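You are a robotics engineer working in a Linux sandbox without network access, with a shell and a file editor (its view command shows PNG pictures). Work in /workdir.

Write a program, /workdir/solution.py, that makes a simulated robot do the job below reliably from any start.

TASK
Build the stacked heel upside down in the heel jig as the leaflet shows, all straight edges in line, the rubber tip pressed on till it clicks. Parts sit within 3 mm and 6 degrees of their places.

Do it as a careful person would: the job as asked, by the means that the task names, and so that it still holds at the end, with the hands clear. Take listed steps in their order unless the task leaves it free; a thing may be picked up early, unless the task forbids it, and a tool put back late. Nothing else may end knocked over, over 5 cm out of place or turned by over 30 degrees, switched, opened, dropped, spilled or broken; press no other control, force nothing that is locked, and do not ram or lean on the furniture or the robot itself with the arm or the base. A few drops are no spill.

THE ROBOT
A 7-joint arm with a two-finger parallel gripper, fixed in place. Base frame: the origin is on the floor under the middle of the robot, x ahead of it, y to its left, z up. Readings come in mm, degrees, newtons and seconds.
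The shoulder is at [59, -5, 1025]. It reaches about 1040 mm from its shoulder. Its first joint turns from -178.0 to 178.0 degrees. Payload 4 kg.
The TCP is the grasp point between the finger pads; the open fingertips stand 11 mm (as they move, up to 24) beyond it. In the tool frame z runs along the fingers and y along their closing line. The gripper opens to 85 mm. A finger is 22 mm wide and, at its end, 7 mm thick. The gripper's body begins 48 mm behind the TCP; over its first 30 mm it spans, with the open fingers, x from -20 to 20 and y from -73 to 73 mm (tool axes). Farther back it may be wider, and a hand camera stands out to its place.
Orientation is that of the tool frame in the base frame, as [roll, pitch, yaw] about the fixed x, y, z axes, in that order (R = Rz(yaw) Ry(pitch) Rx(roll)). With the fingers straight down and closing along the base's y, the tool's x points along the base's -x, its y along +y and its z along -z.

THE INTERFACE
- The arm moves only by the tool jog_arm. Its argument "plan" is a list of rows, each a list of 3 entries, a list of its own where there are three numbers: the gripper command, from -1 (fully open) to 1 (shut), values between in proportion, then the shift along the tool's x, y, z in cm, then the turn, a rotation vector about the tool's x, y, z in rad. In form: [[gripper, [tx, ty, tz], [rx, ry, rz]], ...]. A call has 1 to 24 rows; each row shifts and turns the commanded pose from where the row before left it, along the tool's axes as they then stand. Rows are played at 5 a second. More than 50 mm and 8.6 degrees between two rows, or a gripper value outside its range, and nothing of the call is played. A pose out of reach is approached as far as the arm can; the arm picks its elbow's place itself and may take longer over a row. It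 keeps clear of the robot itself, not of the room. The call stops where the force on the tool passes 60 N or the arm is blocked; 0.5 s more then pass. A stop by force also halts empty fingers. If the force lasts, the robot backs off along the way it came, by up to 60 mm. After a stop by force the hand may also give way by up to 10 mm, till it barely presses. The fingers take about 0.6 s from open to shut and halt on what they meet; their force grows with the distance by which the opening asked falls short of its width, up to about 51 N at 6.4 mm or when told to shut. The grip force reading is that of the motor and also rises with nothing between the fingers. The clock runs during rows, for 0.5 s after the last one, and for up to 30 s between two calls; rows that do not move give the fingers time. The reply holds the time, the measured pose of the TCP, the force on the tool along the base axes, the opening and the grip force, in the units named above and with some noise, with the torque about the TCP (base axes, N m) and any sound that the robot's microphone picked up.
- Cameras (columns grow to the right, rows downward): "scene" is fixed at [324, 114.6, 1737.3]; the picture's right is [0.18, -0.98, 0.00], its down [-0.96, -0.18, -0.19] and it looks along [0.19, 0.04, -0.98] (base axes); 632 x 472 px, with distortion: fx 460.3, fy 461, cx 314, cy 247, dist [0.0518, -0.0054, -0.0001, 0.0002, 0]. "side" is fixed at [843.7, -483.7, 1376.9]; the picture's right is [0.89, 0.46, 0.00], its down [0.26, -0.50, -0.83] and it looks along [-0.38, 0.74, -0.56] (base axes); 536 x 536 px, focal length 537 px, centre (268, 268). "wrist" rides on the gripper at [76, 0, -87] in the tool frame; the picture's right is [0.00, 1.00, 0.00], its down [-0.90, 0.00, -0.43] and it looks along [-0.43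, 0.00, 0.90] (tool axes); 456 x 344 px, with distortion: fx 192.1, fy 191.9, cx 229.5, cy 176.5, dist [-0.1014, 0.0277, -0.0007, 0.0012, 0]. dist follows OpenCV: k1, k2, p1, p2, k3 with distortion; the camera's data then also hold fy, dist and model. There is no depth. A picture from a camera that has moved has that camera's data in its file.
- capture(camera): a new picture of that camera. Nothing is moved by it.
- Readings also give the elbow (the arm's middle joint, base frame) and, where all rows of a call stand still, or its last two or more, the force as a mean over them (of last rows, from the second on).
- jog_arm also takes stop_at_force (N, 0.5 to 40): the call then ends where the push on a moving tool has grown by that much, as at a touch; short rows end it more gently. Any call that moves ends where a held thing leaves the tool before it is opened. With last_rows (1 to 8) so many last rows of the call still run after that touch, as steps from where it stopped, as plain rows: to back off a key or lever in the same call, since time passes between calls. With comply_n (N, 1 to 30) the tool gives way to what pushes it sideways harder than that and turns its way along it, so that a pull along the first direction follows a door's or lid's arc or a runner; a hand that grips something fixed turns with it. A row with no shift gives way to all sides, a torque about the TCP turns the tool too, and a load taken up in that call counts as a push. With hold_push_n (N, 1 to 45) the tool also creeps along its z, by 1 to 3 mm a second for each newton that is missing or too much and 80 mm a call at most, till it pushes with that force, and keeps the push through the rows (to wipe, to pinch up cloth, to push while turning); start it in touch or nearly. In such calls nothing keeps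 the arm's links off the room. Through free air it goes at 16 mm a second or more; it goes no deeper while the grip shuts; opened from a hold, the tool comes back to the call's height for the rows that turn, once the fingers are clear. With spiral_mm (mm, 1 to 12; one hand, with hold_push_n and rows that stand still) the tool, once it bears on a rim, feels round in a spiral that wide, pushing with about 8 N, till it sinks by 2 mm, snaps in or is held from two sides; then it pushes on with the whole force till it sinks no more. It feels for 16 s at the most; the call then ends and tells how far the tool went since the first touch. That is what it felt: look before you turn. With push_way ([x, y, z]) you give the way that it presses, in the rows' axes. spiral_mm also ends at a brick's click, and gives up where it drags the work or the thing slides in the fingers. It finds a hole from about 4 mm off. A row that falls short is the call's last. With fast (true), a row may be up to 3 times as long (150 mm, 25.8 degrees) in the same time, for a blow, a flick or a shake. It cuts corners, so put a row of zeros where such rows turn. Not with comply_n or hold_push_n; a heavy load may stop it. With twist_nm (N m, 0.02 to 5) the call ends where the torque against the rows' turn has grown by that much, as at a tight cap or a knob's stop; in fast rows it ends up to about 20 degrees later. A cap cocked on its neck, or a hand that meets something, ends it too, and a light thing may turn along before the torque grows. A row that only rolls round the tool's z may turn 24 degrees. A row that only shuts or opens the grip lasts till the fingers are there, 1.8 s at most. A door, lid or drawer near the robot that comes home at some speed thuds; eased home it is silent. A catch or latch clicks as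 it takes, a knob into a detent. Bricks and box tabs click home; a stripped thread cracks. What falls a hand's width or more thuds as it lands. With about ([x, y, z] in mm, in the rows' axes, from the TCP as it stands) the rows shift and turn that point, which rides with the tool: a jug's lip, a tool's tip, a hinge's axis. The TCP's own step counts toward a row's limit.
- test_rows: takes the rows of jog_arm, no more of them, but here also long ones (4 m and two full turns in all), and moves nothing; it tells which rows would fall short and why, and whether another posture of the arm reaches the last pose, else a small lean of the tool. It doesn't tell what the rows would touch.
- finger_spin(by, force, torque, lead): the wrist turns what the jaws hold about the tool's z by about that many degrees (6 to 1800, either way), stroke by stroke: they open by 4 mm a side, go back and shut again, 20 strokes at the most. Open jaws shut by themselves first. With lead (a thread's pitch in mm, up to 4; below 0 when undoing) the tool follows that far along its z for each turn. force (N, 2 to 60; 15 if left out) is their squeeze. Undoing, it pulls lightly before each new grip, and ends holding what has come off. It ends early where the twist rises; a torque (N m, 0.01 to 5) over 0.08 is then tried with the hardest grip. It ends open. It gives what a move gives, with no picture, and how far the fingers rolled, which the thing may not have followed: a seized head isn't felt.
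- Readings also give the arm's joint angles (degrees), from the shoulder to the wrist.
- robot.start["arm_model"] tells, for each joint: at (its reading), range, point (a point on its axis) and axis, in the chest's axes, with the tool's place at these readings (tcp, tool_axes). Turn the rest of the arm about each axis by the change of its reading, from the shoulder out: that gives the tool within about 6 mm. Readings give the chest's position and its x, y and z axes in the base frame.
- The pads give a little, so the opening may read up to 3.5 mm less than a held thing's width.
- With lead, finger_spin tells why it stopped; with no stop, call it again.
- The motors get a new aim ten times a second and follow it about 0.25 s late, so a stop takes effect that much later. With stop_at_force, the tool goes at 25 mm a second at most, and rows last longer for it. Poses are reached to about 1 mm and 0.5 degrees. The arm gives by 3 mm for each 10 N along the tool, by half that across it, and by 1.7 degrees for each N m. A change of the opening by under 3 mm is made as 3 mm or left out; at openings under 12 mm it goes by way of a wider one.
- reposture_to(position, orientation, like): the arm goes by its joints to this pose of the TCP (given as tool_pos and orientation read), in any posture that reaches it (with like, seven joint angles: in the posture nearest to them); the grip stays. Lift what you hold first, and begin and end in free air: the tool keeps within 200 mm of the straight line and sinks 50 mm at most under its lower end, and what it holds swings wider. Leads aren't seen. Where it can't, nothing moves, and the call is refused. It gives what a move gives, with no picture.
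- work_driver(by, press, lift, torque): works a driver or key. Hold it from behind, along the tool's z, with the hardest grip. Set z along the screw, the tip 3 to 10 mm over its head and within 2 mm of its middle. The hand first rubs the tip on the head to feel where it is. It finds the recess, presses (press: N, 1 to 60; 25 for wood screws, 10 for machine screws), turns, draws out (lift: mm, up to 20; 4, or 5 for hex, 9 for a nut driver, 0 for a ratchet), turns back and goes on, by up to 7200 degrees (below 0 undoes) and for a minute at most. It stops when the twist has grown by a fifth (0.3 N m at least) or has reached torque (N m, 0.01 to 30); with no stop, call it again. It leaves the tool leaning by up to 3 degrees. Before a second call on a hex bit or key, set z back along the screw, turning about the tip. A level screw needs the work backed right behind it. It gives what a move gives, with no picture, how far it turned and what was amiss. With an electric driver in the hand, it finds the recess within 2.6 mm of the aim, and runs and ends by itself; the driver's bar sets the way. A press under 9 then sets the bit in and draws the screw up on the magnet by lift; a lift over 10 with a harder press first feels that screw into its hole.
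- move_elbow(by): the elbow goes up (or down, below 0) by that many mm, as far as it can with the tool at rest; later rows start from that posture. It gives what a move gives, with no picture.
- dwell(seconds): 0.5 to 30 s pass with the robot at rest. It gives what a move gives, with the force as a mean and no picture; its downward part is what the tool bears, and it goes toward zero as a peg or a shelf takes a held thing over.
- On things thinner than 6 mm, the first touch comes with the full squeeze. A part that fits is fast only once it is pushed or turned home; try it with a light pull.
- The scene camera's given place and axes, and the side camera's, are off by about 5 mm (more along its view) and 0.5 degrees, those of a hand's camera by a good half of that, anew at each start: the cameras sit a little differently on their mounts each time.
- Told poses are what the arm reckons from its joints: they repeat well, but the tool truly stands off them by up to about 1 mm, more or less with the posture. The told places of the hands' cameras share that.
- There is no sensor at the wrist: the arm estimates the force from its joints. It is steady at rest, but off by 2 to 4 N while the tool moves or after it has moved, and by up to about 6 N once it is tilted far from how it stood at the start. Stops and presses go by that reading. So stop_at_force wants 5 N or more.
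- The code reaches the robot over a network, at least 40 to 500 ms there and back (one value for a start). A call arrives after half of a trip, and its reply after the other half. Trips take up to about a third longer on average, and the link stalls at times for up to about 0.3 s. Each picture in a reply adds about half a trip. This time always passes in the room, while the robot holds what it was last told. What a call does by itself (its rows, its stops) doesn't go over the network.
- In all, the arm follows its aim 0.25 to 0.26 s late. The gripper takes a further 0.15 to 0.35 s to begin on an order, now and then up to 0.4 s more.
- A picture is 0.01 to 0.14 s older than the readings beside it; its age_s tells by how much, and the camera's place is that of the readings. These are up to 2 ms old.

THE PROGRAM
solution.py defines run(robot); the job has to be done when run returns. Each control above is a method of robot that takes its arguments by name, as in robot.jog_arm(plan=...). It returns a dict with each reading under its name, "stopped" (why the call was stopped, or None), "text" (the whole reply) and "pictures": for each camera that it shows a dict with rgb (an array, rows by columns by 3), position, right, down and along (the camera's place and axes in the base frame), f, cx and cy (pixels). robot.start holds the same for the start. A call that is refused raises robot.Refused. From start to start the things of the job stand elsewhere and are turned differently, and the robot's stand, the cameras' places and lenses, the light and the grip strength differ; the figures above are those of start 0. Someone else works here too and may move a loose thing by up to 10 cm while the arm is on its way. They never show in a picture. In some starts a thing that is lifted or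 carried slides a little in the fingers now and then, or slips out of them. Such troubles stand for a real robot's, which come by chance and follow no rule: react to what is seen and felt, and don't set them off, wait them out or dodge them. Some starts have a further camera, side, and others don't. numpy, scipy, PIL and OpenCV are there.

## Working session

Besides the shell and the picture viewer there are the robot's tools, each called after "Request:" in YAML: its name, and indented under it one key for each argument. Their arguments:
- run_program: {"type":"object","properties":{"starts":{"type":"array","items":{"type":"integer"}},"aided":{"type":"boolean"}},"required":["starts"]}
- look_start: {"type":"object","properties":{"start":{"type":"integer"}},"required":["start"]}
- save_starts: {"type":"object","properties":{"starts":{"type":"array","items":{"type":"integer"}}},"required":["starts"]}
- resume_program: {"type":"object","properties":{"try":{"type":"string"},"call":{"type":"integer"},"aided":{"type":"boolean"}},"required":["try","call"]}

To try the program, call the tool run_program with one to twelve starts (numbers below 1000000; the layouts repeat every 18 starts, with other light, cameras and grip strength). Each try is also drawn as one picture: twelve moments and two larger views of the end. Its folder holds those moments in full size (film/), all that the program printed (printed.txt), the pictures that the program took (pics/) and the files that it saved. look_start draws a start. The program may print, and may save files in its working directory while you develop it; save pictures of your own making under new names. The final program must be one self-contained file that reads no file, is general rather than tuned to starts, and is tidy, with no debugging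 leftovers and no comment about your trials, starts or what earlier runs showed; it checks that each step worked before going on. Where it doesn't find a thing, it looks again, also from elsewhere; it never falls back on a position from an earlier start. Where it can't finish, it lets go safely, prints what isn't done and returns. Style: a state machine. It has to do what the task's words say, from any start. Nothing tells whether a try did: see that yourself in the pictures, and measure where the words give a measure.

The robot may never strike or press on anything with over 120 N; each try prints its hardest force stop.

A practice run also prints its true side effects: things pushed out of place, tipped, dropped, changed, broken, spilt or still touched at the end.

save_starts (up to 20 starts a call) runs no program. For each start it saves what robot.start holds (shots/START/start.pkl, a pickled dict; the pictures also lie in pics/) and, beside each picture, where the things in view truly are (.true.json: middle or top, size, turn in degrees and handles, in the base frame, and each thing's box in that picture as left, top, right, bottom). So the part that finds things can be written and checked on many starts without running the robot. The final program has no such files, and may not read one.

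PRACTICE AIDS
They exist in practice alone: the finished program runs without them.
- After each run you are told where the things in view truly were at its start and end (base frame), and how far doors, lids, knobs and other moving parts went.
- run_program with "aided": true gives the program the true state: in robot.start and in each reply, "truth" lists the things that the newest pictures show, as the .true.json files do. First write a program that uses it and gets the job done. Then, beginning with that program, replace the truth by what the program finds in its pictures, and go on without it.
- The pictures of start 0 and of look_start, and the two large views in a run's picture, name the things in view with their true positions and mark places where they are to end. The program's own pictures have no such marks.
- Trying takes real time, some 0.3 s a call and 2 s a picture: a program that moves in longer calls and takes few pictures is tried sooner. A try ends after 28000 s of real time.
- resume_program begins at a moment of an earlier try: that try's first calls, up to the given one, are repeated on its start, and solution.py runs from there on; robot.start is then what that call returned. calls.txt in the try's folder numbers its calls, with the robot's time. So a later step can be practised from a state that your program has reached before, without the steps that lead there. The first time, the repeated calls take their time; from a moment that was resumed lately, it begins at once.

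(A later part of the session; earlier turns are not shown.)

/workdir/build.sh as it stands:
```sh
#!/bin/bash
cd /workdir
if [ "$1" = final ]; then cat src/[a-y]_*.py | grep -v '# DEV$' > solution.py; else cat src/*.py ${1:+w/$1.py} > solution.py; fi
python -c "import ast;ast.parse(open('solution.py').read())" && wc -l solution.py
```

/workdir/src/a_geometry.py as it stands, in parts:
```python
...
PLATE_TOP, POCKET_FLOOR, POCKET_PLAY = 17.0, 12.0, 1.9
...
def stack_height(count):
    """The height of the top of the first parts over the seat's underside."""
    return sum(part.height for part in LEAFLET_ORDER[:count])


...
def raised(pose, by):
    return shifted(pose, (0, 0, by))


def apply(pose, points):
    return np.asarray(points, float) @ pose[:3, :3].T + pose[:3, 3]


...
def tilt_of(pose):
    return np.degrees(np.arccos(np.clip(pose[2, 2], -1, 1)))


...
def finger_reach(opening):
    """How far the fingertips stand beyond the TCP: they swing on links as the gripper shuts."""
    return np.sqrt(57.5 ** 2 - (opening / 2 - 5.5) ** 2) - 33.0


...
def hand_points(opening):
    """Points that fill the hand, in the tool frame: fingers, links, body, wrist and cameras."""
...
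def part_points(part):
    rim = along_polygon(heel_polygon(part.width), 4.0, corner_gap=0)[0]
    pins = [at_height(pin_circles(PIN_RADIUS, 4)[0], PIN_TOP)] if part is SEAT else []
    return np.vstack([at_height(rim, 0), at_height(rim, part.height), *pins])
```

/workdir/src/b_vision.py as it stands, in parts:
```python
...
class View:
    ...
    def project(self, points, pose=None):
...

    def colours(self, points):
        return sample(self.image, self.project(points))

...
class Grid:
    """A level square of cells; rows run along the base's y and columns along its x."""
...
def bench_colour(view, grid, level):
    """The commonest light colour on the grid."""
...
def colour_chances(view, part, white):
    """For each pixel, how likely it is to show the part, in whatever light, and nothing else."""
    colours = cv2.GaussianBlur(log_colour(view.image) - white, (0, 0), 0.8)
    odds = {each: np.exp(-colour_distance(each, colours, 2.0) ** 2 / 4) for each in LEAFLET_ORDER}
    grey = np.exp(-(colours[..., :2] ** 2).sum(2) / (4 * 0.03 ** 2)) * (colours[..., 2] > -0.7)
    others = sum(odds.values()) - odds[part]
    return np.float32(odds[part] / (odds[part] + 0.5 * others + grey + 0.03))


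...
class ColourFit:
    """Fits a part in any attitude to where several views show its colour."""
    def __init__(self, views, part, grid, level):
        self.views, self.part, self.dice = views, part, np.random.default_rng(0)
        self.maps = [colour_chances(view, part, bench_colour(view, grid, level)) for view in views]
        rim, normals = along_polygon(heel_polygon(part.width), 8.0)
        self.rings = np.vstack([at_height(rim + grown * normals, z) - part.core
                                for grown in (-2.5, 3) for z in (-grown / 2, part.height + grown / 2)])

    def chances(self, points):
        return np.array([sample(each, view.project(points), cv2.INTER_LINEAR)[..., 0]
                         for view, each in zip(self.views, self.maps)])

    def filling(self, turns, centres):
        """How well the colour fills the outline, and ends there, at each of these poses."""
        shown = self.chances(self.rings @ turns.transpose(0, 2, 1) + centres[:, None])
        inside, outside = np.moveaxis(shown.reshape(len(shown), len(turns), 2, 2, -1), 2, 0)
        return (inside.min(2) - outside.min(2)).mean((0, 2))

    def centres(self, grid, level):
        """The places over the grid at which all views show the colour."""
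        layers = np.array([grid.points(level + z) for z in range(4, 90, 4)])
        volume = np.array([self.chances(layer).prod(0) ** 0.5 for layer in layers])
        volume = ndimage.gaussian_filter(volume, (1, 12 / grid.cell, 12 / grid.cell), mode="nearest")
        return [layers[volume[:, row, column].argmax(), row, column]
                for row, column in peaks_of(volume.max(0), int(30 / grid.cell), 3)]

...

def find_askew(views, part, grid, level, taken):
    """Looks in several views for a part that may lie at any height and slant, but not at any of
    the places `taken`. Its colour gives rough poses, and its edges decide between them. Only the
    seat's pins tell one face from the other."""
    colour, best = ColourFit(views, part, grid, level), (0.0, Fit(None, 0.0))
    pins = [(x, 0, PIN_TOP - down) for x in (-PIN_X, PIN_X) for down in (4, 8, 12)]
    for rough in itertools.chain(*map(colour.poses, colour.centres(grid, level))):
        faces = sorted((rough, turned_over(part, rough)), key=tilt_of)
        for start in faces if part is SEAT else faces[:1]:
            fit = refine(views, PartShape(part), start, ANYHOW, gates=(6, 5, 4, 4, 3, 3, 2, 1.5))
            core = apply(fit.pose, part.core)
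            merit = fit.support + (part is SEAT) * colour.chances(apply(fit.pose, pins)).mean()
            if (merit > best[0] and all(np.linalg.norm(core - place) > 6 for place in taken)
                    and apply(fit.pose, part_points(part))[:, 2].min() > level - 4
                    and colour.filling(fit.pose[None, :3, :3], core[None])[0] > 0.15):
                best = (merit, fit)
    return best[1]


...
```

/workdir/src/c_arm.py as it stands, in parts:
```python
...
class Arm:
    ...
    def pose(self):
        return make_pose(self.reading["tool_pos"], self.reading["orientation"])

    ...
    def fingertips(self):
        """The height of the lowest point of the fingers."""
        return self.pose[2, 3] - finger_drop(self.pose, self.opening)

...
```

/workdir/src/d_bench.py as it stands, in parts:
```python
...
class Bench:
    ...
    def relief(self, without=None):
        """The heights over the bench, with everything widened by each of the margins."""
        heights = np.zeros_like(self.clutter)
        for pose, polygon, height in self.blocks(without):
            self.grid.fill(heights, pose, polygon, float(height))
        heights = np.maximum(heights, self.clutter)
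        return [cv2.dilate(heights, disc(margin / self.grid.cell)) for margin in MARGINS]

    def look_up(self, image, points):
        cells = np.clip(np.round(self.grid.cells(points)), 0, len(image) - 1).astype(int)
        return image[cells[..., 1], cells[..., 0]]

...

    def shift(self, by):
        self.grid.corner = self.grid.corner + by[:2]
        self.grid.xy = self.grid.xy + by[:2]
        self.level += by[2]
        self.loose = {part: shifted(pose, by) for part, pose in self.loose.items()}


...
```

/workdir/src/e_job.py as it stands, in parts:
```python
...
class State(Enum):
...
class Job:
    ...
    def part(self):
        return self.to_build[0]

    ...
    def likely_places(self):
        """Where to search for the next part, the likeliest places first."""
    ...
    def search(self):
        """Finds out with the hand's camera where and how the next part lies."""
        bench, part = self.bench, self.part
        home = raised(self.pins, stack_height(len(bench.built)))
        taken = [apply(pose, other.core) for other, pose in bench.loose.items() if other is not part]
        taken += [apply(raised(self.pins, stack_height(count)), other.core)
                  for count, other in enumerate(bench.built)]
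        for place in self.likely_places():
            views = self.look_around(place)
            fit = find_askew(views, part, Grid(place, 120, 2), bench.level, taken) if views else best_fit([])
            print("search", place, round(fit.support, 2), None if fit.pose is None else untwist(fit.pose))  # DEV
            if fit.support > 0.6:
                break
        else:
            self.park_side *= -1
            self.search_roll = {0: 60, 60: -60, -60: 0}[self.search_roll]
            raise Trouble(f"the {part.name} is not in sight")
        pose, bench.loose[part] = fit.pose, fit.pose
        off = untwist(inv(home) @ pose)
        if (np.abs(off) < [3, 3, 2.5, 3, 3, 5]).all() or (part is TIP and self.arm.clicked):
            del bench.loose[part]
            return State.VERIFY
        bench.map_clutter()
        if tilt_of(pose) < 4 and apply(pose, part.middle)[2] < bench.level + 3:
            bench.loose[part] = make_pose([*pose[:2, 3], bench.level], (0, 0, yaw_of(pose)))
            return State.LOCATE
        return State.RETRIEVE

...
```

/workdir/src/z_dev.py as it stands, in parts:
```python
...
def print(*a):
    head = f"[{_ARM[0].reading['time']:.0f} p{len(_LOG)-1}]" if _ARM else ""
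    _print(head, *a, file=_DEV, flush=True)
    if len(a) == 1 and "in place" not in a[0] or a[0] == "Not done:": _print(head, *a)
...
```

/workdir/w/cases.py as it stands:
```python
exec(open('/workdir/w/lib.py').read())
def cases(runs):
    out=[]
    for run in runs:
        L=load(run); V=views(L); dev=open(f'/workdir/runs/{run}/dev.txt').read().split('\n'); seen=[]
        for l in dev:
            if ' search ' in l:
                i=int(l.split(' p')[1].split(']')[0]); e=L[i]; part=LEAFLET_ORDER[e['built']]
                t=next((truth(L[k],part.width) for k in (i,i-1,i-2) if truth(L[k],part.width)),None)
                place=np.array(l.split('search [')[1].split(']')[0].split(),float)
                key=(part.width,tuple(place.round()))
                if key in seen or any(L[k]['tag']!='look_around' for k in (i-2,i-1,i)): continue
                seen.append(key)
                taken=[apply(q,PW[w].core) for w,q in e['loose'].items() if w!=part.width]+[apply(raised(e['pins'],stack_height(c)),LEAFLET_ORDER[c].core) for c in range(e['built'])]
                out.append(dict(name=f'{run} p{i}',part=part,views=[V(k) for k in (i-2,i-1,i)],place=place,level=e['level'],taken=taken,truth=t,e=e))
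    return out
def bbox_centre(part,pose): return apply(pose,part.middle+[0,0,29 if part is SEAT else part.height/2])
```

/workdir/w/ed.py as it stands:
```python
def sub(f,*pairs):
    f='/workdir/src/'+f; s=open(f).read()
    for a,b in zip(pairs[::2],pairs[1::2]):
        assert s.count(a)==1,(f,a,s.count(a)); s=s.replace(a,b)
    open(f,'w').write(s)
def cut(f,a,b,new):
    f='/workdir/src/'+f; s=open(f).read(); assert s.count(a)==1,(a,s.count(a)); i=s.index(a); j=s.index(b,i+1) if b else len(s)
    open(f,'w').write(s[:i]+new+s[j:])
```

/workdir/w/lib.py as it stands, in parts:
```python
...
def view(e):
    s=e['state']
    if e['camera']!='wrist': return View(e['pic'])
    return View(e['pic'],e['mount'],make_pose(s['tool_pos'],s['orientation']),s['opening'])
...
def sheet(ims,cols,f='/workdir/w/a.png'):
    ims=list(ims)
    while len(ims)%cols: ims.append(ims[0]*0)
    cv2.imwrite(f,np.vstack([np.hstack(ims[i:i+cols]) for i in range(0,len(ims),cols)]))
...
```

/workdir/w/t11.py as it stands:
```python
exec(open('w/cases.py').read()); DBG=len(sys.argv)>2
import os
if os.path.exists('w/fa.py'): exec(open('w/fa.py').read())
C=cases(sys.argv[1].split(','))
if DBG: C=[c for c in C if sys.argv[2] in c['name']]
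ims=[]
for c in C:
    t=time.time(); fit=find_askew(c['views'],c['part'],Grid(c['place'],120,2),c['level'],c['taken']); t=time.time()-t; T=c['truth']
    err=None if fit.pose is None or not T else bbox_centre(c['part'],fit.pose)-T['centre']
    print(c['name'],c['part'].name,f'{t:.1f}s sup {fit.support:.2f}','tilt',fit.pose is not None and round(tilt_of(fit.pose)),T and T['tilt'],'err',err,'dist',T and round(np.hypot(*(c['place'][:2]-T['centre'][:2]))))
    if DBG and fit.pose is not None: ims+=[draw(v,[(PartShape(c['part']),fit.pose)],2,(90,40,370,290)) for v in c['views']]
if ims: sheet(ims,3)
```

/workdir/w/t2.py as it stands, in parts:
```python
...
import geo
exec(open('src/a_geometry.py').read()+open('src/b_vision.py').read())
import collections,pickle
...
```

```bash
cd /workdir && python w/t11.py 020_start2,020_start10,020_start4,020_start8 | awk '$NF<150' | cut -c5-130; grep -h "short\|rescue\|repost\|refused\|!" runs/020_start{10,8}/dev.txt | sed 's/Grasp(part=Part(.*), turn/turn/; s/np.float64//g' | cut -c1-170
```

```text
start10 p26 heel seat 2.3s sup 0.88 tilt 0 0 err [-0.52  0.76 -0.15] dist 139
start10 p32 heel seat 4.5s sup 0.89 tilt 0 0 err [-0.4   0.45  0.34] dist 75
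start4 p20 heel seat 3.9s sup 0.90 tilt 1 0 err [ 0.76 -1.22  0.9 ] dist 120
start4 p23 heel seat 4.2s sup 0.73 tilt 0 0 err [ 0.84 -0.46  0.  ] dist 23
start4 p30 heel seat 2.0s sup 0.72 tilt 4 0 err [-0.31 -0.9  -1.94] dist 108
start8 p58 heel seat 2.0s sup 0.36 tilt 109 0 err [-57.35   8.13  -6.99] dist 71
start8 p64 heel seat 4.1s sup 0.88 tilt 0 0 err [-0.28 -0.16  0.62] dist 131
[56 p8] rescue turn=90, lean=-48, play=15, clear=0.8, ahead=0) ((132.0), (62.0)) -93
[64 p8] short 0.5
[120 p16] rescue turn=180, lean=-48, play=15, clear=0.8, ahead=0) ((131.99999999999997), (62.0)) -67
[132 p16] short 0.5
[155 p16] repostured [-47.8, 14.3, -5.4, 93.9, 1.2, 72.0, 33.0] [351.9, -274.5, 1025.5]
[249 p38] refused -0.5528694336617832 0 [77.4, 22.1, -55.0, 93.3, 18.9, 74.4, -19.4]
[249 p38] refused -0.5528694336617832 60 [77.4, 22.1, -55.0, 93.3, 18.9, 74.4, -19.4]
[249 p38] refused 0 0 [77.4, 22.1, -55.0, 93.3, 18.9, 74.4, -19.4]
[249 p38] refused 0 60 [77.4, 22.1, -55.0, 93.3, 18.9, 74.4, -19.4]
[249 p38]    ! {'out of reach, approached as far as the arm can': 'row 1'} [-118.8, 357.7, 1024.3] 85.3 [77.3, 22.2, -54.9, 93.2, 18.7, 74.4, -19.3]
[250 p38] repostured [77.3, 22.2, -54.9, 93.2, 18.7, 74.4, -19.3] [-118.8, 357.7, 1024.3]
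[281 p45] rescue turn=0, lean=-16, play=15, clear=0.8, ahead=0) ((-16.000000000000004), (0.0)) -12
[294 p45] short 0.8
[306 p45] refused 15.140341284545826 0 [76.7, 23.2, -56.9, 93.0, 20.2, 74.8, -4.9]
[306 p45] refused 15.140341284545826 60 [76.7, 23.2, -56.9, 93.0, 20.2, 74.8, -4.9]
[306 p45] refused 0 0 [76.7, 23.2, -56.9, 93.0, 20.2, 74.8, -4.9]
[306 p45] refused 0 60 [76.7, 23.2, -56.9, 93.0, 20.2, 74.8, -4.9]
[306 p45]    ! {'out of reach, approached as far as the arm can': 'row 1'} [-119.6, 358.6, 1023.7] 85.3 [76.6, 23.2, -56.9, 93.0, 20.1, 74.8, -4.8]
[307 p45] repostured [76.6, 23.2, -56.9, 93.0, 20.1, 74.8, -4.8] [-119.6, 358.6, 1023.7]
[389 p67] rescue turn=180, lean=88, play=15, clear=5.5, ahead=0) ((-92.00000000000001), (-62.0)) 43
[398 p67] short 0.5
[410 p67] refused 22.991428333929633 0 [74.8, 24.0, -60.1, 92.9, 21.4, 75.5, 1.5]
[410 p67] refused 22.991428333929633 60 [74.8, 24.0, -60.1, 92.9, 21.4, 75.5, 1.5]
[410 p67] refused 0 0 [74.8, 24.0, -60.1, 92.9, 21.4, 75.5, 1.5]
[410 p67] refused 0 60 [74.8, 24.0, -60.1, 92.9, 21.4, 75.5, 1.5]
[410 p67]    ! {'out of reach, approached as far as the arm can': 'row 1'} [-118.9, 357.8, 1025.9] 85.3 [74.5, 24.1, -60.1, 92.9, 21.2, 75.5, 1.7]
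[412 p67] repostured [74.5, 24.1, -60.1, 92.9, 21.2, 75.5, 1.7] [-118.9, 357.8, 1025.9]
[441 p74] rescue turn=90, lean=80, play=15, clear=0.8, ahead=0) ((80.0), (32.0)) -21
[453 p74] short 0.9
[466 p74] refused -28.985175896981218 0 [76.8, 22.2, -55.7, 93.1, 18.9, 74.5, -48.0]
[466 p74] refused -28.985175896981218 60 [76.8, 22.2, -55.7, 93.1, 18.9, 74.5, -48.0]
[466 p74] refused 0 0 [76.8, 22.2, -55.7, 93.1, 18.9, 74.5, -48.0]
[466 p74] refused 0 60 [76.8, 22.2, -55.7, 93.1, 18.9, 74.5, -48.0]
[466 p74]    ! {'out of reach, approached as far as the arm can': 'row 1'} [-119.0, 357.4, 1026.4] 85.3 [76.8, 22.2, -55.7, 93.1, 18.8, 74.6, -47.9]
[467 p74] repostured [76.8, 22.2, -55.7, 93.1, 18.8, 74.6, -47.9] [-119.0, 357.4, 1026.4]
[8 p-1] repostured [-61.1, 14.1, -2.9, 94.2, 1.0, 71.8, 89.2] [267.4, -342.2, 1025.0]
[62 p8] rescue turn=270, lean=-48, play=15, clear=0.8, ahead=0) ((132.0), (62.0)) 105
[74 p8] short 1.3
[122 p15] rescue turn=90, lean=0, play=15, clear=0.8, ahead=0) ((-2.744435757847409e-15), (0.0)) -104
[134 p15] short 0.8
[187 p25] rescue turn=90, lean=-8, play=15, clear=0.8, ahead=0) ((-7.999999999999994), (0.0)) 27
[197 p25] short 0.8
[211 p25] repostured [-56.8, 14.0, -3.5, 94.5, 0.9, 71.5, -8.6] [295.5, -322.7, 1024.4]
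[248 p35] rescue turn=270, lean=-16, play=15, clear=0.8, ahead=0) ((-16.000000000000004), (0.0)) 51
[258 p35] short 0.4
[310 p45] rescue turn=90, lean=16, play=15, clear=0.8, ahead=0) ((16.000000000000004), (0.0)) -121
[324 p45] short 1.0
[431 p71] rescue turn=270, lean=-48, play=15, clear=0.8, ahead=0) ((132.0), (62.0)) -118
[442 p71] short 0.7
[466 p71] repostured [-57.4, 14.2, -4.3, 94.5, 1.3, 71.5, -90.7] [295.0, -323.2, 1023.4]
[565 p93] refused -8.264591900709888 0 [60.6, 28.1, -68.9, 93.1, 26.9, 77.5, -35.3]
[565 p93] refused -8.264591900709888 60 [60.6, 28.1, -68.9, 93.1, 26.9, 77.5, -35.3]
[565 p93] refused 0 0 [60.6, 28.1, -68.9, 93.1, 26.9, 77.5, -35.3]
[565 p93] refused 0 60 [60.6, 28.1, -68.9, 93.1, 26.9, 77.5, -35.3]
[565 p93]    ! {'out of reach, approached as far as the arm can': 'row 1'} [-51.2, 383.9, 1023.7] 84.8 [73.5, 19.2, -44.1, 93.4, 13.9, 73.0, -22.1]
[567 p93] repostured [73.5, 19.2, -44.1, 93.4, 13.9, 73.0, -22.1] [-51.2, 383.9, 1023.7]
```

```bash
cd /workdir && sed -i "s/part=LEAFLET_ORDER\[e\['built'\]\]/part=TIP if run[:3] in ('019','020') else LEAFLET_ORDER[e['built']]/" w/cases.py && python w/t11.py 020_start2,020_start10,020_start4,020_start8 | awk '$NF<150 || $7>0.5' | cut -c5-130
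```

```text
start2 p12 rubber tip 2.8s sup 0.99 tilt 2 180 err [ 0.65 -0.32  0.62] dist 1
start2 p17 rubber tip 3.0s sup 0.98 tilt 2 0 err [1.14 0.15 0.08] dist 1
start10 p12 rubber tip 3.0s sup 0.56 tilt 62 180 err [ -31.34 -122.11   16.58] dist 2
start10 p15 rubber tip 1.9s sup 0.97 tilt 2 180 err [-0.24  0.1   0.28] dist 146
start10 p20 rubber tip 2.8s sup 0.53 tilt 67 0 err [-101.49  -22.17   15.14] dist 1
start10 p23 rubber tip 2.6s sup 0.55 tilt 46 0 err [-225.68  119.65   17.43] dist 270
start10 p26 rubber tip 2.7s sup 0.56 tilt 66 0 err [-163.05   42.87   19.33] dist 243
start10 p32 rubber tip 2.6s sup 0.57 tilt 67 0 err [-434.31  313.03   17.47] dist 443
start10 p81 rubber tip 3.0s sup 0.97 tilt 3 0 err [-0.12  0.66  0.35] dist 138
start4 p12 rubber tip 2.6s sup 0.96 tilt 2 180 err [ 1.28 -0.97  0.51] dist 2
start4 p17 rubber tip 2.6s sup 0.53 tilt 62 0 err [-38.09 -94.53  53.7 ] dist 2
start4 p20 rubber tip 2.6s sup 0.76 tilt 37 0 err [-121.89   54.79   72.98] dist 192
start4 p23 rubber tip 2.4s sup 0.61 tilt 8 0 err [-203.7     8.4    10.65] dist 171
start4 p39 rubber tip 2.8s sup 0.52 tilt 14 0 err [-43.11 193.55  26.76] dist 262
start8 p12 rubber tip 2.7s sup 0.48 tilt 67 180 err [ -35.02 -107.97   17.  ] dist 1
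start8 p15 rubber tip 1.8s sup 0.73 tilt 44 180 err [-145.28  113.11   79.34] dist 237
start8 p70 rubber tip 1.4s sup 0.96 tilt 4 180 err [0.27 0.82 2.14] dist 215
start8 p75 rubber tip 3.1s sup 0.50 tilt 50 0 err [-82.53 -61.1   32.56] dist 1
```

```bash
cd /workdir && cat > w/x.py <<'EOF'
exec(open('w/ed.py').read())
sub('b_vision.py', '''        self.maps = [colour_chances(view, part, bench_colour(view, grid, level)) for view in views]
''', '''        self.maps = [colour_chances(view, part, bench_colour(view, grid, level)) for view in views]
''', '''    return np.float32(odds[part] / (odds[part] + 0.5 * others + grey + 0.03))
''', '''    chances = np.float32(odds[part] / (odds[part] + 0.5 * others + grey + 0.03))
    return chances * np.pad(1 - view.hand_mask()[1:-1, 1:-1], 1)
''', '''        volume = ndimage.gaussian_filter(volume, (1, 12 / grid.cell, 12 / grid.cell), mode="nearest")
''', '''        near, around = (ndimage.gaussian_filter(volume, (1, blur / grid.cell, blur / grid.cell),
                                                mode="nearest") for blur in (12, 30))
        volume = near - around
''', '''    def colours(self, points):''', '''    def hand_mask(self):
        """1 where the hand's camera sees the gripper."""
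        mask = np.zeros_like(self.clear)
        points = hand_points(round(self.opening))
        for side, (near, far) in itertools.product((-1, 1), ((-80, -46), (-48, -12), (-26, 25))):
            x, y, z = points.T
            piece = points[(np.abs(x) < (12 if far > 0 else 23)) & (y * side >= 0) & (z >= near) & (z <= far)]
            pixels = np.round(self.project(apply(self.tool, piece))).astype(np.int32)
            cv2.fillConvexPoly(mask, cv2.convexHull(pixels), 1)
        return mask

    def colours(self, points):''')
EOF
python w/x.py; cat > w/t10.py <<'EOF'
exec(open('w/cases.py').read())
C=cases(['020_start10','020_start4']); ims=[]
for c in [c for c in C if c['name'] in ('020_start10 p12','020_start4 p17')]:
    for v in c['views']:
        w=bench_colour(v,Grid(c['place'],120,2),c['level']); ch=colour_chances(v,c['part'],w)
        im=np.uint8(np.clip(v.image,0,255))[...,::-1].copy(); im[...,2]|=v.hand_mask()*64
        ims.append(np.vstack([im,cv2.cvtColor(np.uint8(ch*255),cv2.COLOR_GRAY2BGR)]))
sheet(ims,3)
EOF
python w/t10.py
```

```text
(no output)
```

View /workdir/w/a.png

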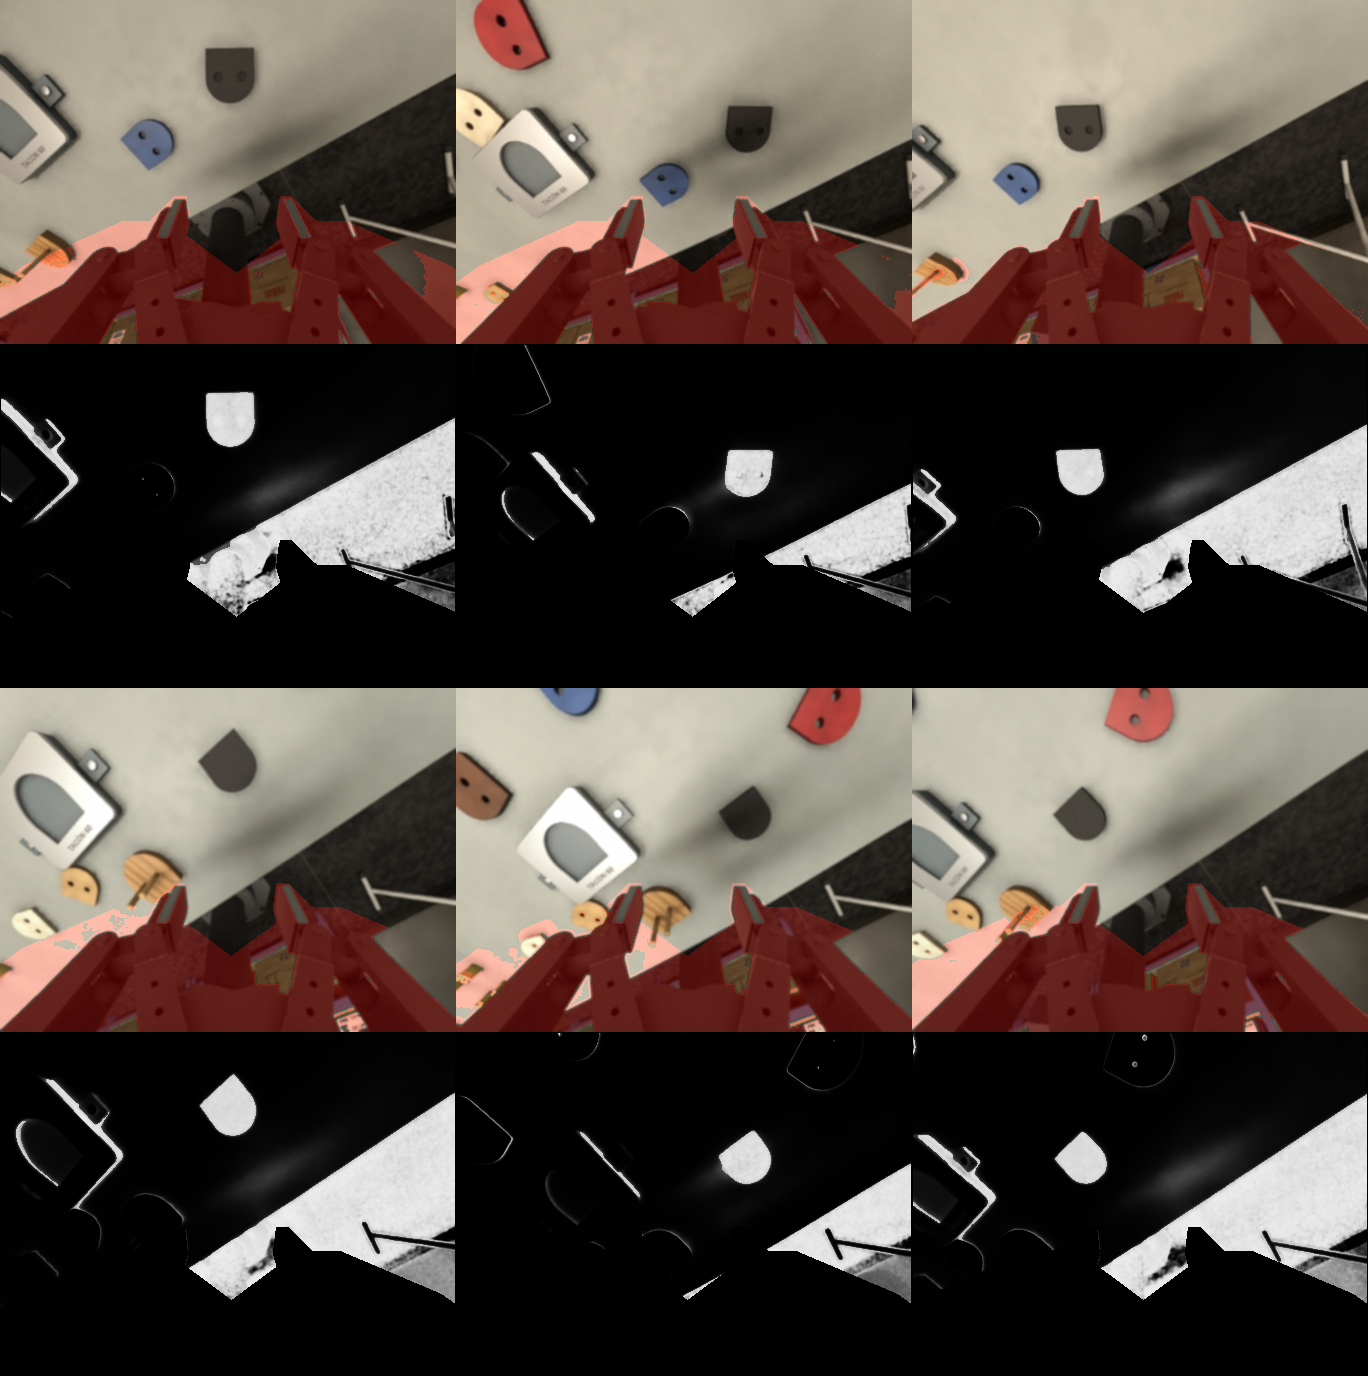

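```bash
cd /workdir && cat > w/x.py <<'EOF'
exec(open('w/ed.py').read())
cut('b_vision.py', "    def hand_mask(self):", "    def colours(self, points):", "")
sub('b_vision.py', "    return chances * np.pad(1 - view.hand_mask()[1:-1, 1:-1], 1)\n",
'''    fingertips = view.project(apply(view.tool, (0, 0, finger_reach(view.opening))))
    chances[int(fingertips[1]):] = 0
    return np.pad(chances[1:-1, 1:-1], 1)
''')
EOF
python w/x.py; cat > w/t11.py <<'EOF'
exec(open('w/cases.py').read())
from multiprocessing import Pool
C=cases(sys.argv[1].split(','))
def one(k):
    c=C[k]; t=time.time(); g=Grid(c['place'],120,2); fit=find_askew(c['views'],c['part'],g,c['level'],c['taken']); t=time.time()-t; T=c['truth']
    err=99 if fit.pose is None or not T else np.linalg.norm(bbox_centre(c['part'],fit.pose)-T['centre'])
    fill=0 if fit.pose is None else ColourFit(c['views'],c['part'],g,c['level']).filling(fit.pose[None,:3,:3],apply(fit.pose,c['part'].core)[None])[0]
    return c['name'][:3]+c['name'][9:],c['part'].width,round(fit.support,2),round(float(fill),2),fit.pose is not None and round(tilt_of(fit.pose)),T and T['tilt'],round(err,1),T and round(np.hypot(*(c['place'][:2]-T['centre'][:2]))),round(t,1)
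R=Pool(2).map(one,range(len(C)))
good=[r for r in R if r[6]<4]
print('good',len(good),'lowest sup',sorted((r[2],r[3],r[1]) for r in good)[:6],'lowest fill',sorted((r[3],r[2],r[1]) for r in good)[:6],'err',max(r[6] for r in good),'time',max(r[-1] for r in R))
for r in R:
    if r[6]>=4 and (r[2]>.42 or (r[7] is not None and r[7]<100)): print(*r)
EOF
python w/t11.py 020_start2,020_start10,020_start4,020_start8,018_start0,018_start5,018_start11,018_start12 | sed 's/np.float64//g'
```

```text
good 31 lowest sup [((0.72), 0.8, 46), ((0.78), 0.64, 58), ((0.81), 0.75, 46), ((0.82), 0.79, 46), ((0.83), 0.64, 58), ((0.83), 0.68, 58)] lowest fill [(0.22, (0.97), 46), (0.44, (0.95), 54), (0.45, (0.94), 54), (0.45, (0.95), 54), (0.58, (0.89), 58), (0.64, (0.78), 58)] err 1.9 time 4.1
02010 p26 46 0.58 0.53 66 0 187.2 243 1.1
02010 p29 46 0.48 0.19 26 0 280.0 334 1.0
02010 p52 46 0.53 0.44 74 0 205.3 197 2.9
0204 p23 46 0.48 0.45 67 0 155.9 171 0.9
0204 p42 46 0.49 0.45 67 0 352.8 370 2.7
0208 p22 46 0.48 0.47 68 180 165.3 168 2.0
0208 p42 46 0.5 0.54 81 180 283.0 179 3.2
0208 p52 46 0.56 0.56 82 180 282.9 179 2.8
0208 p64 46 0.56 0.39 68 180 382.7 412 2.5
0180 p17 58 0.0 0.0 False 111 99 83 2.1
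0180 p20 58 0.44 0.18 89 111 4.0 138 1.8
0180 p36 58 0.46 0.18 91 111 322.4 241 2.0
```

```bash
cd /workdir && cat > w/x.py <<'EOF'
exec(open('w/ed.py').read())
sub('b_vision.py', '''def find_askew(views, part, grid, level, taken):
    """Looks in several views for a part that may lie at any height and slant, but not at any of
    the places `taken`. Its colour gives rough poses, and its edges decide between them. Only the
    seat's pins tell one face from the other."""''', '''def find_askew(views, part, grid, level, possible):
    """Looks in several views for a part that may lie in any pose that is `possible`. Its colour
    gives rough poses, and its edges decide. Only the seat's pins tell one face from the other."""''',
'''            if (merit > best[0] and all(np.linalg.norm(core - place) > 6 for place in taken)
                    and apply(fit.pose, part_points(part))[:, 2].min() > level - 4
''', '''            if (merit > best[0] and possible(part, fit.pose)
''')
sub('d_bench.py', "    def shift(self, by):", '''    def could_lie(self, part, pose):
        """Whether the part would there be out of the others' places and have something to rest on."""
        points, core = apply(pose, part_points(part)), apply(pose, part.core)
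        others = {other: raised(self.jig, POCKET_FLOOR + stack_height(count))
                  for count, other in enumerate(self.built)} | self.loose
        if any(np.linalg.norm(apply(place, other.core) - core) < 6
               for other, place in others.items() if other is not part):
            return False
        rest = self.level + self.look_up(self.relief(without=part)[0], points).max()
        return points[:, 2].min() > self.level - 4 and (core[2] < rest + 14 or tilt_of(pose) > 84)

    def shift(self, by):''')
cut('e_job.py', "        taken = [apply(pose, other.core)", "        for place in self.likely_places():", "")
sub('e_job.py', "bench.level, taken) if views", "bench.level, bench.could_lie) if views", "            if fit.support > 0.6:\n                break\n        else:\n", "            if fit.support > 0.65:\n                break\n        else:\n            if part in bench.loose:\n                return State.LOCATE\n",
"        pose, bench.loose[part] = fit.pose, fit.pose\n", "        pose, bench.loose[part], self.park_side = fit.pose, fit.pose, -1\n")
EOF
python w/x.py; python - <<'EOF'
s=open('/workdir/w/t11.py').read()
s=s.replace("c['level'],c['taken'])","c['level'],lambda part,pose: all(np.linalg.norm(apply(pose,part.core)-q)>6 for q in c['taken']) and apply(pose,part_points(part))[:,2].min()>c['level']-4)")
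open('/workdir/w/t11.py','w').write(s)
EOF
./build.sh drop
```

```text
1838 solution.py
```

Request:
run_program:
  starts: [1,10,13,15,16,17]
  aided: true

```text
start 1: the program ran to its end; ended at 1532 s after 1146 calls; force stops 0; side effects: none; picture: runs/021_start1/film.png
truly, at the start (base frame, mm): heel seat middle [797.0, 255.0, 769.0], turned 125.0 degrees; heel lift middle [725.0, 174.0, 744.0], turned 85.0 degrees; heel lift middle [509.0, 303.0, 744.0], turned 141.0 degrees; heel lift middle [629.0, 418.0, 744.0], turned 88.0 degrees; heel lift middle [455.0, 371.0, 744.0], turned -84.0 degrees; heel lift middle [505.0, 193.0, 744.0], turned 82.0 degrees; rubber heel tip middle [642.0, 103.0, 745.0], turned -173.0 degrees
truly, at the end (base frame, mm): heel seat middle [620.0, 295.0, 781.0], turned -46.0 degrees; heel lift middle [620.0, 295.0, 770.0], turned 134.0 degrees; heel lift middle [619.0, 294.0, 778.0], turned -47.0 degrees; heel lift middle [619.0, 290.0, 814.0], turned -54.0 degrees; heel lift middle [455.0, 371.0, 744.0], turned -84.0 degrees; heel lift middle [505.0, 193.0, 744.0], turned 82.0 degrees; rubber heel tip middle [642.0, 103.0, 745.0], turned -173.0 degrees
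[116 p13] PLACE: dropped heel seat on purpose.
[260 p32] PLACE: dropped brown lift on purpose.
[313 p39] SHIFT: the part slipped out of the fingers.
[420 p52] PLACE: dropped cream lift on purpose.
[580 p70] PLACE: dropped red lift on purpose.
[665 p92] SEARCH: the red lift is not in sight.
[747 p114] SEARCH: the red lift is not in sight.
[831 p136] SEARCH: the red lift is not in sight.
[913 p158] SEARCH: the red lift is not in sight.
[999 p180] SEARCH: the red lift is not in sight.
[1093 p202] SEARCH: the red lift is not in sight.
[1176 p224] SEARCH: the red lift is not in sight.
[1261 p246] SEARCH: the red lift is not in sight.
[1349 p268] SEARCH: the red lift is not in sight.
[1434 p290] SEARCH: the red lift is not in sight.
[1521 p312] SEARCH: the red lift is not in sight.
[1532 p312] Not done: red lift, tan lift, blue lift, rubber tip

start 10: the program ran to its end; ended at 573 s after 344 calls; force stops 0; side effects: none; picture: runs/021_start10/film.png
truly, at the start (base frame, mm): heel seat middle [346.0, 353.0, 769.0], turned 142.0 degrees; heel lift middle [544.0, 501.0, 744.0], turned -102.0 degrees; heel lift middle [592.0, 428.0, 744.0], turned -37.0 degrees; heel lift middle [675.0, 374.0, 744.0], turned 27.0 degrees; heel lift middle [245.0, 477.0, 744.0], turned 47.0 degrees; heel lift middle [559.0, 201.0, 744.0], turned -133.0 degrees; rubber heel tip middle [778.0, 178.0, 745.0], turned 172.0 degrees
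truly, at the end (base frame, mm): heel seat middle [549.0, 366.0, 781.0], turned -45.0 degrees; heel lift middle [618.0, 402.0, 750.0], turned -51.0 degrees; heel lift middle [592.0, 429.0, 744.0], turned -37.0 degrees; heel lift middle [675.0, 374.0, 744.0], turned 27.0 degrees; heel lift middle [245.0, 477.0, 744.0], turned 47.0 degrees; heel lift middle [559.0, 201.0, 744.0], turned -133.0 degrees; rubber heel tip middle [778.0, 178.0, 745.0], turned 172.0 degrees
[84 p11] PLACE: dropped heel seat on purpose.
[152 p18] PLACE: the part slipped out of the fingers.
[244 p31] PLACE: dropped brown lift on purpose.
[270 p35] RETRIEVE: there is no room to grip the brown lift.
[294 p39] RETRIEVE: there is no room to grip the brown lift.
[319 p43] RETRIEVE: there is no room to grip the brown lift.
[344 p47] RETRIEVE: there is no room to grip the brown lift.
[369 p51] RETRIEVE: there is no room to grip the brown lift.
[393 p55] RETRIEVE: there is no room to grip the brown lift.
[416 p59] RETRIEVE: there is no room to grip the brown lift.
[440 p63] RETRIEVE: there is no room to grip the brown lift.
[464 p67] RETRIEVE: there is no room to grip the brown lift.
[488 p71] RETRIEVE: there is no room to grip the brown lift.
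[513 p75] RETRIEVE: there is no room to grip the brown lift.
[539 p79] RETRIEVE: there is no room to grip the brown lift.
[564 p83] RETRIEVE: there is no room to grip the brown lift.
[573 p83] Not done: brown lift, cream lift, red lift, tan lift, blue lift, rubber tip

start 13: the program ran to its end; ended at 1147 s after 782 calls; force stops 0; side effects: none; picture: runs/021_start13/film.png
truly, at the start (base frame, mm): heel seat middle [768.0, 280.0, 769.0], turned -139.0 degrees; heel lift middle [634.0, 62.0, 744.0], turned -156.0 degrees; heel lift middle [431.0, 310.0, 744.0], turned -88.0 degrees; heel lift middle [911.0, 154.0, 744.0], turned 103.0 degrees; heel lift middle [571.0, 445.0, 744.0], turned -4.0 degrees; heel lift middle [583.0, 154.0, 744.0], turned -64.0 degrees; rubber heel tip middle [513.0, 234.0, 745.0], turned 140.0 degrees; letter t type middle [346.0, 445.0, 752.0], turned -35.0 degrees; letter s type middle [389.0, 488.0, 752.0], turned -40.0 degrees; letter a type middle [304.0, 488.0, 752.0], turned 135.0 degrees; letter u type middle [346.0, 530.0, 752.0], turned -130.0 degrees; letter r type middle [431.0, 530.0, 752.0], turned 131.0 degrees; letter e type middle [389.0, 573.0, 752.0], turned 45.0 degrees; thumb nut middle [445.0, 601.0, 747.0], turned -135.0 degrees
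truly, at the end (base frame, mm): heel seat middle [656.0, 259.0, 781.0], turned -45.0 degrees; heel lift middle [655.0, 259.0, 770.0], turned -45.0 degrees; heel lift middle [654.0, 257.0, 778.0], turned 135.0 degrees; heel lift middle [654.0, 257.0, 786.0], turned -46.0 degrees; heel lift middle [653.0, 256.0, 794.0], turned 135.0 degrees; heel lift middle [653.0, 256.0, 802.0], turned 135.0 degrees; rubber heel tip middle [652.0, 255.0, 812.0], turned -45.0 degrees
[118 p13] PLACE: dropped heel seat on purpose.
[239 p26] PLACE: dropped brown lift on purpose.
[358 p39] PLACE: dropped cream lift on purpose.
[402 p45] PICK: the cream lift is no longer between the fingers.
[559 p64] PLACE: dropped red lift on purpose.
[684 p80] PLACE: dropped tan lift on purpose.
[802 p93] PLACE: dropped blue lift on purpose.
[850 p100] PLACE: the part slipped out of the fingers.
[985 p116] PLACE: dropped rubber tip on purpose.
[1047 p121] PICK: the fingers did not come down beside the rubber tip.
[1139 p133] The rubber tip is pressed on.
[1146 p133] The heel is built.

start 15: the program ran to its end; ended at 949 s after 656 calls; force stops 0; side effects: none; picture: runs/021_start15/film.png
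truly, at the start (base frame, mm): heel seat middle [465.0, 214.0, 769.0], turned 139.0 degrees; heel lift middle [714.0, 182.0, 744.0], turned 0.0 degrees; heel lift middle [350.0, 264.0, 744.0], turned 135.0 degrees; heel lift middle [704.0, -60.0, 744.0], turned -122.0 degrees; heel lift middle [436.0, 371.0, 744.0], turned -28.0 degrees; heel lift middle [521.0, 161.0, 744.0], turned -56.0 degrees; rubber heel tip middle [570.0, 39.0, 745.0], turned 160.0 degrees; letter t type middle [276.0, 446.0, 752.0], turned -35.0 degrees; letter s type middle [318.0, 488.0, 752.0], turned -40.0 degrees; letter a type middle [233.0, 488.0, 752.0], turned 135.0 degrees; letter u type middle [276.0, 530.0, 752.0], turned -130.0 degrees; letter r type middle [361.0, 530.0, 752.0], turned 131.0 degrees; letter e type middle [318.0, 573.0, 752.0], turned 45.0 degrees; thumb nut middle [375.0, 601.0, 747.0], turned -135.0 degrees; type chase middle [150.0, 659.0, 760.0], turned -45.0 degrees
truly, at the end (base frame, mm): heel seat middle [585.0, 260.0, 781.0], turned -45.0 degrees; heel lift middle [585.0, 259.0, 770.0], turned -45.0 degrees; heel lift middle [583.0, 258.0, 778.0], turned 135.0 degrees; heel lift middle [583.0, 258.0, 786.0], turned -45.0 degrees; heel lift middle [583.0, 257.0, 794.0], turned 135.0 degrees; heel lift middle [582.0, 257.0, 802.0], turned 135.0 degrees; rubber heel tip middle [581.0, 255.0, 812.0], turned -45.0 degrees
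[89 p10] PLACE: dropped heel seat on purpose.
[201 p23] PLACE: dropped brown lift on purpose.
[300 p36] PLACE: dropped cream lift on purpose.
[424 p49] PLACE: dropped red lift on purpose.
[540 p65] PLACE: dropped tan lift on purpose.
[658 p81] PLACE: dropped blue lift on purpose.
[775 p94] PLACE: dropped rubber tip on purpose.
[832 p99] The rubber tip lies with its holes up and is turned over.
[942 p111] The rubber tip is pressed on.
[949 p111] The heel is built.

start 16: the program ran to its end; ended at 1227 s after 680 calls; force stops 0; side effects: none; picture: runs/021_start16/film.png
truly, at the start (base frame, mm): heel seat middle [405.0, 592.0, 769.0], turned -88.0 degrees; heel lift middle [670.0, 106.0, 744.0], turned -135.0 degrees; heel lift middle [473.0, 402.0, 744.0], turned 132.0 degrees; heel lift middle [601.0, 202.0, 744.0], turned -129.0 degrees; heel lift middle [353.0, 243.0, 744.0], turned 48.0 degrees; heel lift middle [561.0, 72.0, 744.0], turned -137.0 degrees; rubber heel tip middle [636.0, 19.0, 745.0], turned -7.0 degrees; leaflet middle [680.0, 477.0, 873.0], turned -45.0 degrees; letter s type middle [212.0, 523.0, 752.0], turned -40.0 degrees; letter r type middle [254.0, 566.0, 752.0], turned 131.0 degrees; letter t type middle [170.0, 481.0, 752.0], turned -35.0 degrees; thumb nut middle [269.0, 636.0, 747.0], turned -135.0 degrees; letter u type middle [170.0, 566.0, 752.0], turned -130.0 degrees; letter e type middle [212.0, 608.0, 752.0], turned 45.0 degrees; letter a type middle [127.0, 523.0, 752.0], turned 135.0 degrees
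truly, at the end (base frame, mm): heel seat middle [478.0, 295.0, 781.0], turned -45.0 degrees; heel lift middle [478.0, 294.0, 770.0], turned 135.0 degrees; heel lift middle [476.0, 293.0, 778.0], turned 136.0 degrees; heel lift middle [476.0, 292.0, 786.0], turned -44.0 degrees; heel lift middle [476.0, 292.0, 794.0], turned -45.0 degrees; heel lift middle [475.0, 291.0, 802.0], turned -45.0 degrees; rubber heel tip middle [593.0, 371.0, 763.0], turned -136.0 degrees
[96 p10] PLACE: dropped heel seat on purpose.
[238 p23] PLACE: dropped brown lift on purpose.
[386 p36] PLACE: dropped cream lift on purpose.
[537 p50] PLACE: dropped red lift on purpose.
[672 p63] PLACE: dropped tan lift on purpose.
[836 p82] PLACE: dropped blue lift on purpose.
[953 p95] PLACE: dropped rubber tip on purpose.
[979 p99] RETRIEVE: there is no room to grip the rubber tip.
[1008 p103] RETRIEVE: there is no room to grip the rubber tip.
[1038 p107] RETRIEVE: there is no room to grip the rubber tip.
[1066 p111] RETRIEVE: there is no room to grip the rubber tip.
[1096 p115] RETRIEVE: there is no room to grip the rubber tip.
[1127 p119] RETRIEVE: there is no room to grip the rubber tip.
[1158 p123] RETRIEVE: there is no room to grip the rubber tip.
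[1187 p127] RETRIEVE: there is no room to grip the rubber tip.
[1216 p131] RETRIEVE: there is no room to grip the rubber tip.
[1227 p131] Not done: rubber tip

start 17: the program ran to its end; ended at 1015 s after 600 calls; force stops 0; side effects: none; picture: runs/021_start17/film.png
truly, at the start (base frame, mm): heel seat middle [431.0, 329.0, 769.0], turned -39.0 degrees; heel lift middle [750.0, 31.0, 744.0], turned -106.0 degrees; heel lift middle [310.0, 434.0, 744.0], turned 7.0 degrees; heel lift middle [759.0, 257.0, 744.0], turned -72.0 degrees; heel lift middle [494.0, 261.0, 744.0], turned -180.0 degrees; heel lift middle [647.0, 315.0, 744.0], turned -172.0 degrees; rubber heel tip middle [594.0, 156.0, 745.0], turned -169.0 degrees
truly, at the end (base frame, mm): heel seat middle [550.0, 366.0, 781.0], turned -45.0 degrees; heel lift middle [549.0, 365.0, 770.0], turned 135.0 degrees; heel lift middle [548.0, 364.0, 778.0], turned -45.0 degrees; heel lift middle [548.0, 364.0, 786.0], turned 135.0 degrees; heel lift middle [547.0, 363.0, 794.0], turned -45.0 degrees; heel lift middle [546.0, 362.0, 802.0], turned 135.0 degrees; rubber heel tip middle [545.0, 361.0, 812.0], turned -45.0 degrees
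[97 p11] PLACE: dropped heel seat on purpose.
[235 p24] PLACE: dropped brown lift on purpose.
[392 p40] PLACE: dropped cream lift on purpose.
[507 p54] PLACE: dropped red lift on purpose.
[660 p70] PLACE: dropped tan lift on purpose.
[804 p86] PLACE: dropped blue lift on purpose.
[925 p100] PLACE: dropped rubber tip on purpose.
[956 p105] VERIFY: the rubber tip is not on the stack.
[1006 p111] The rubber tip is pressed on.
[1015 p111] The heel is built.
```

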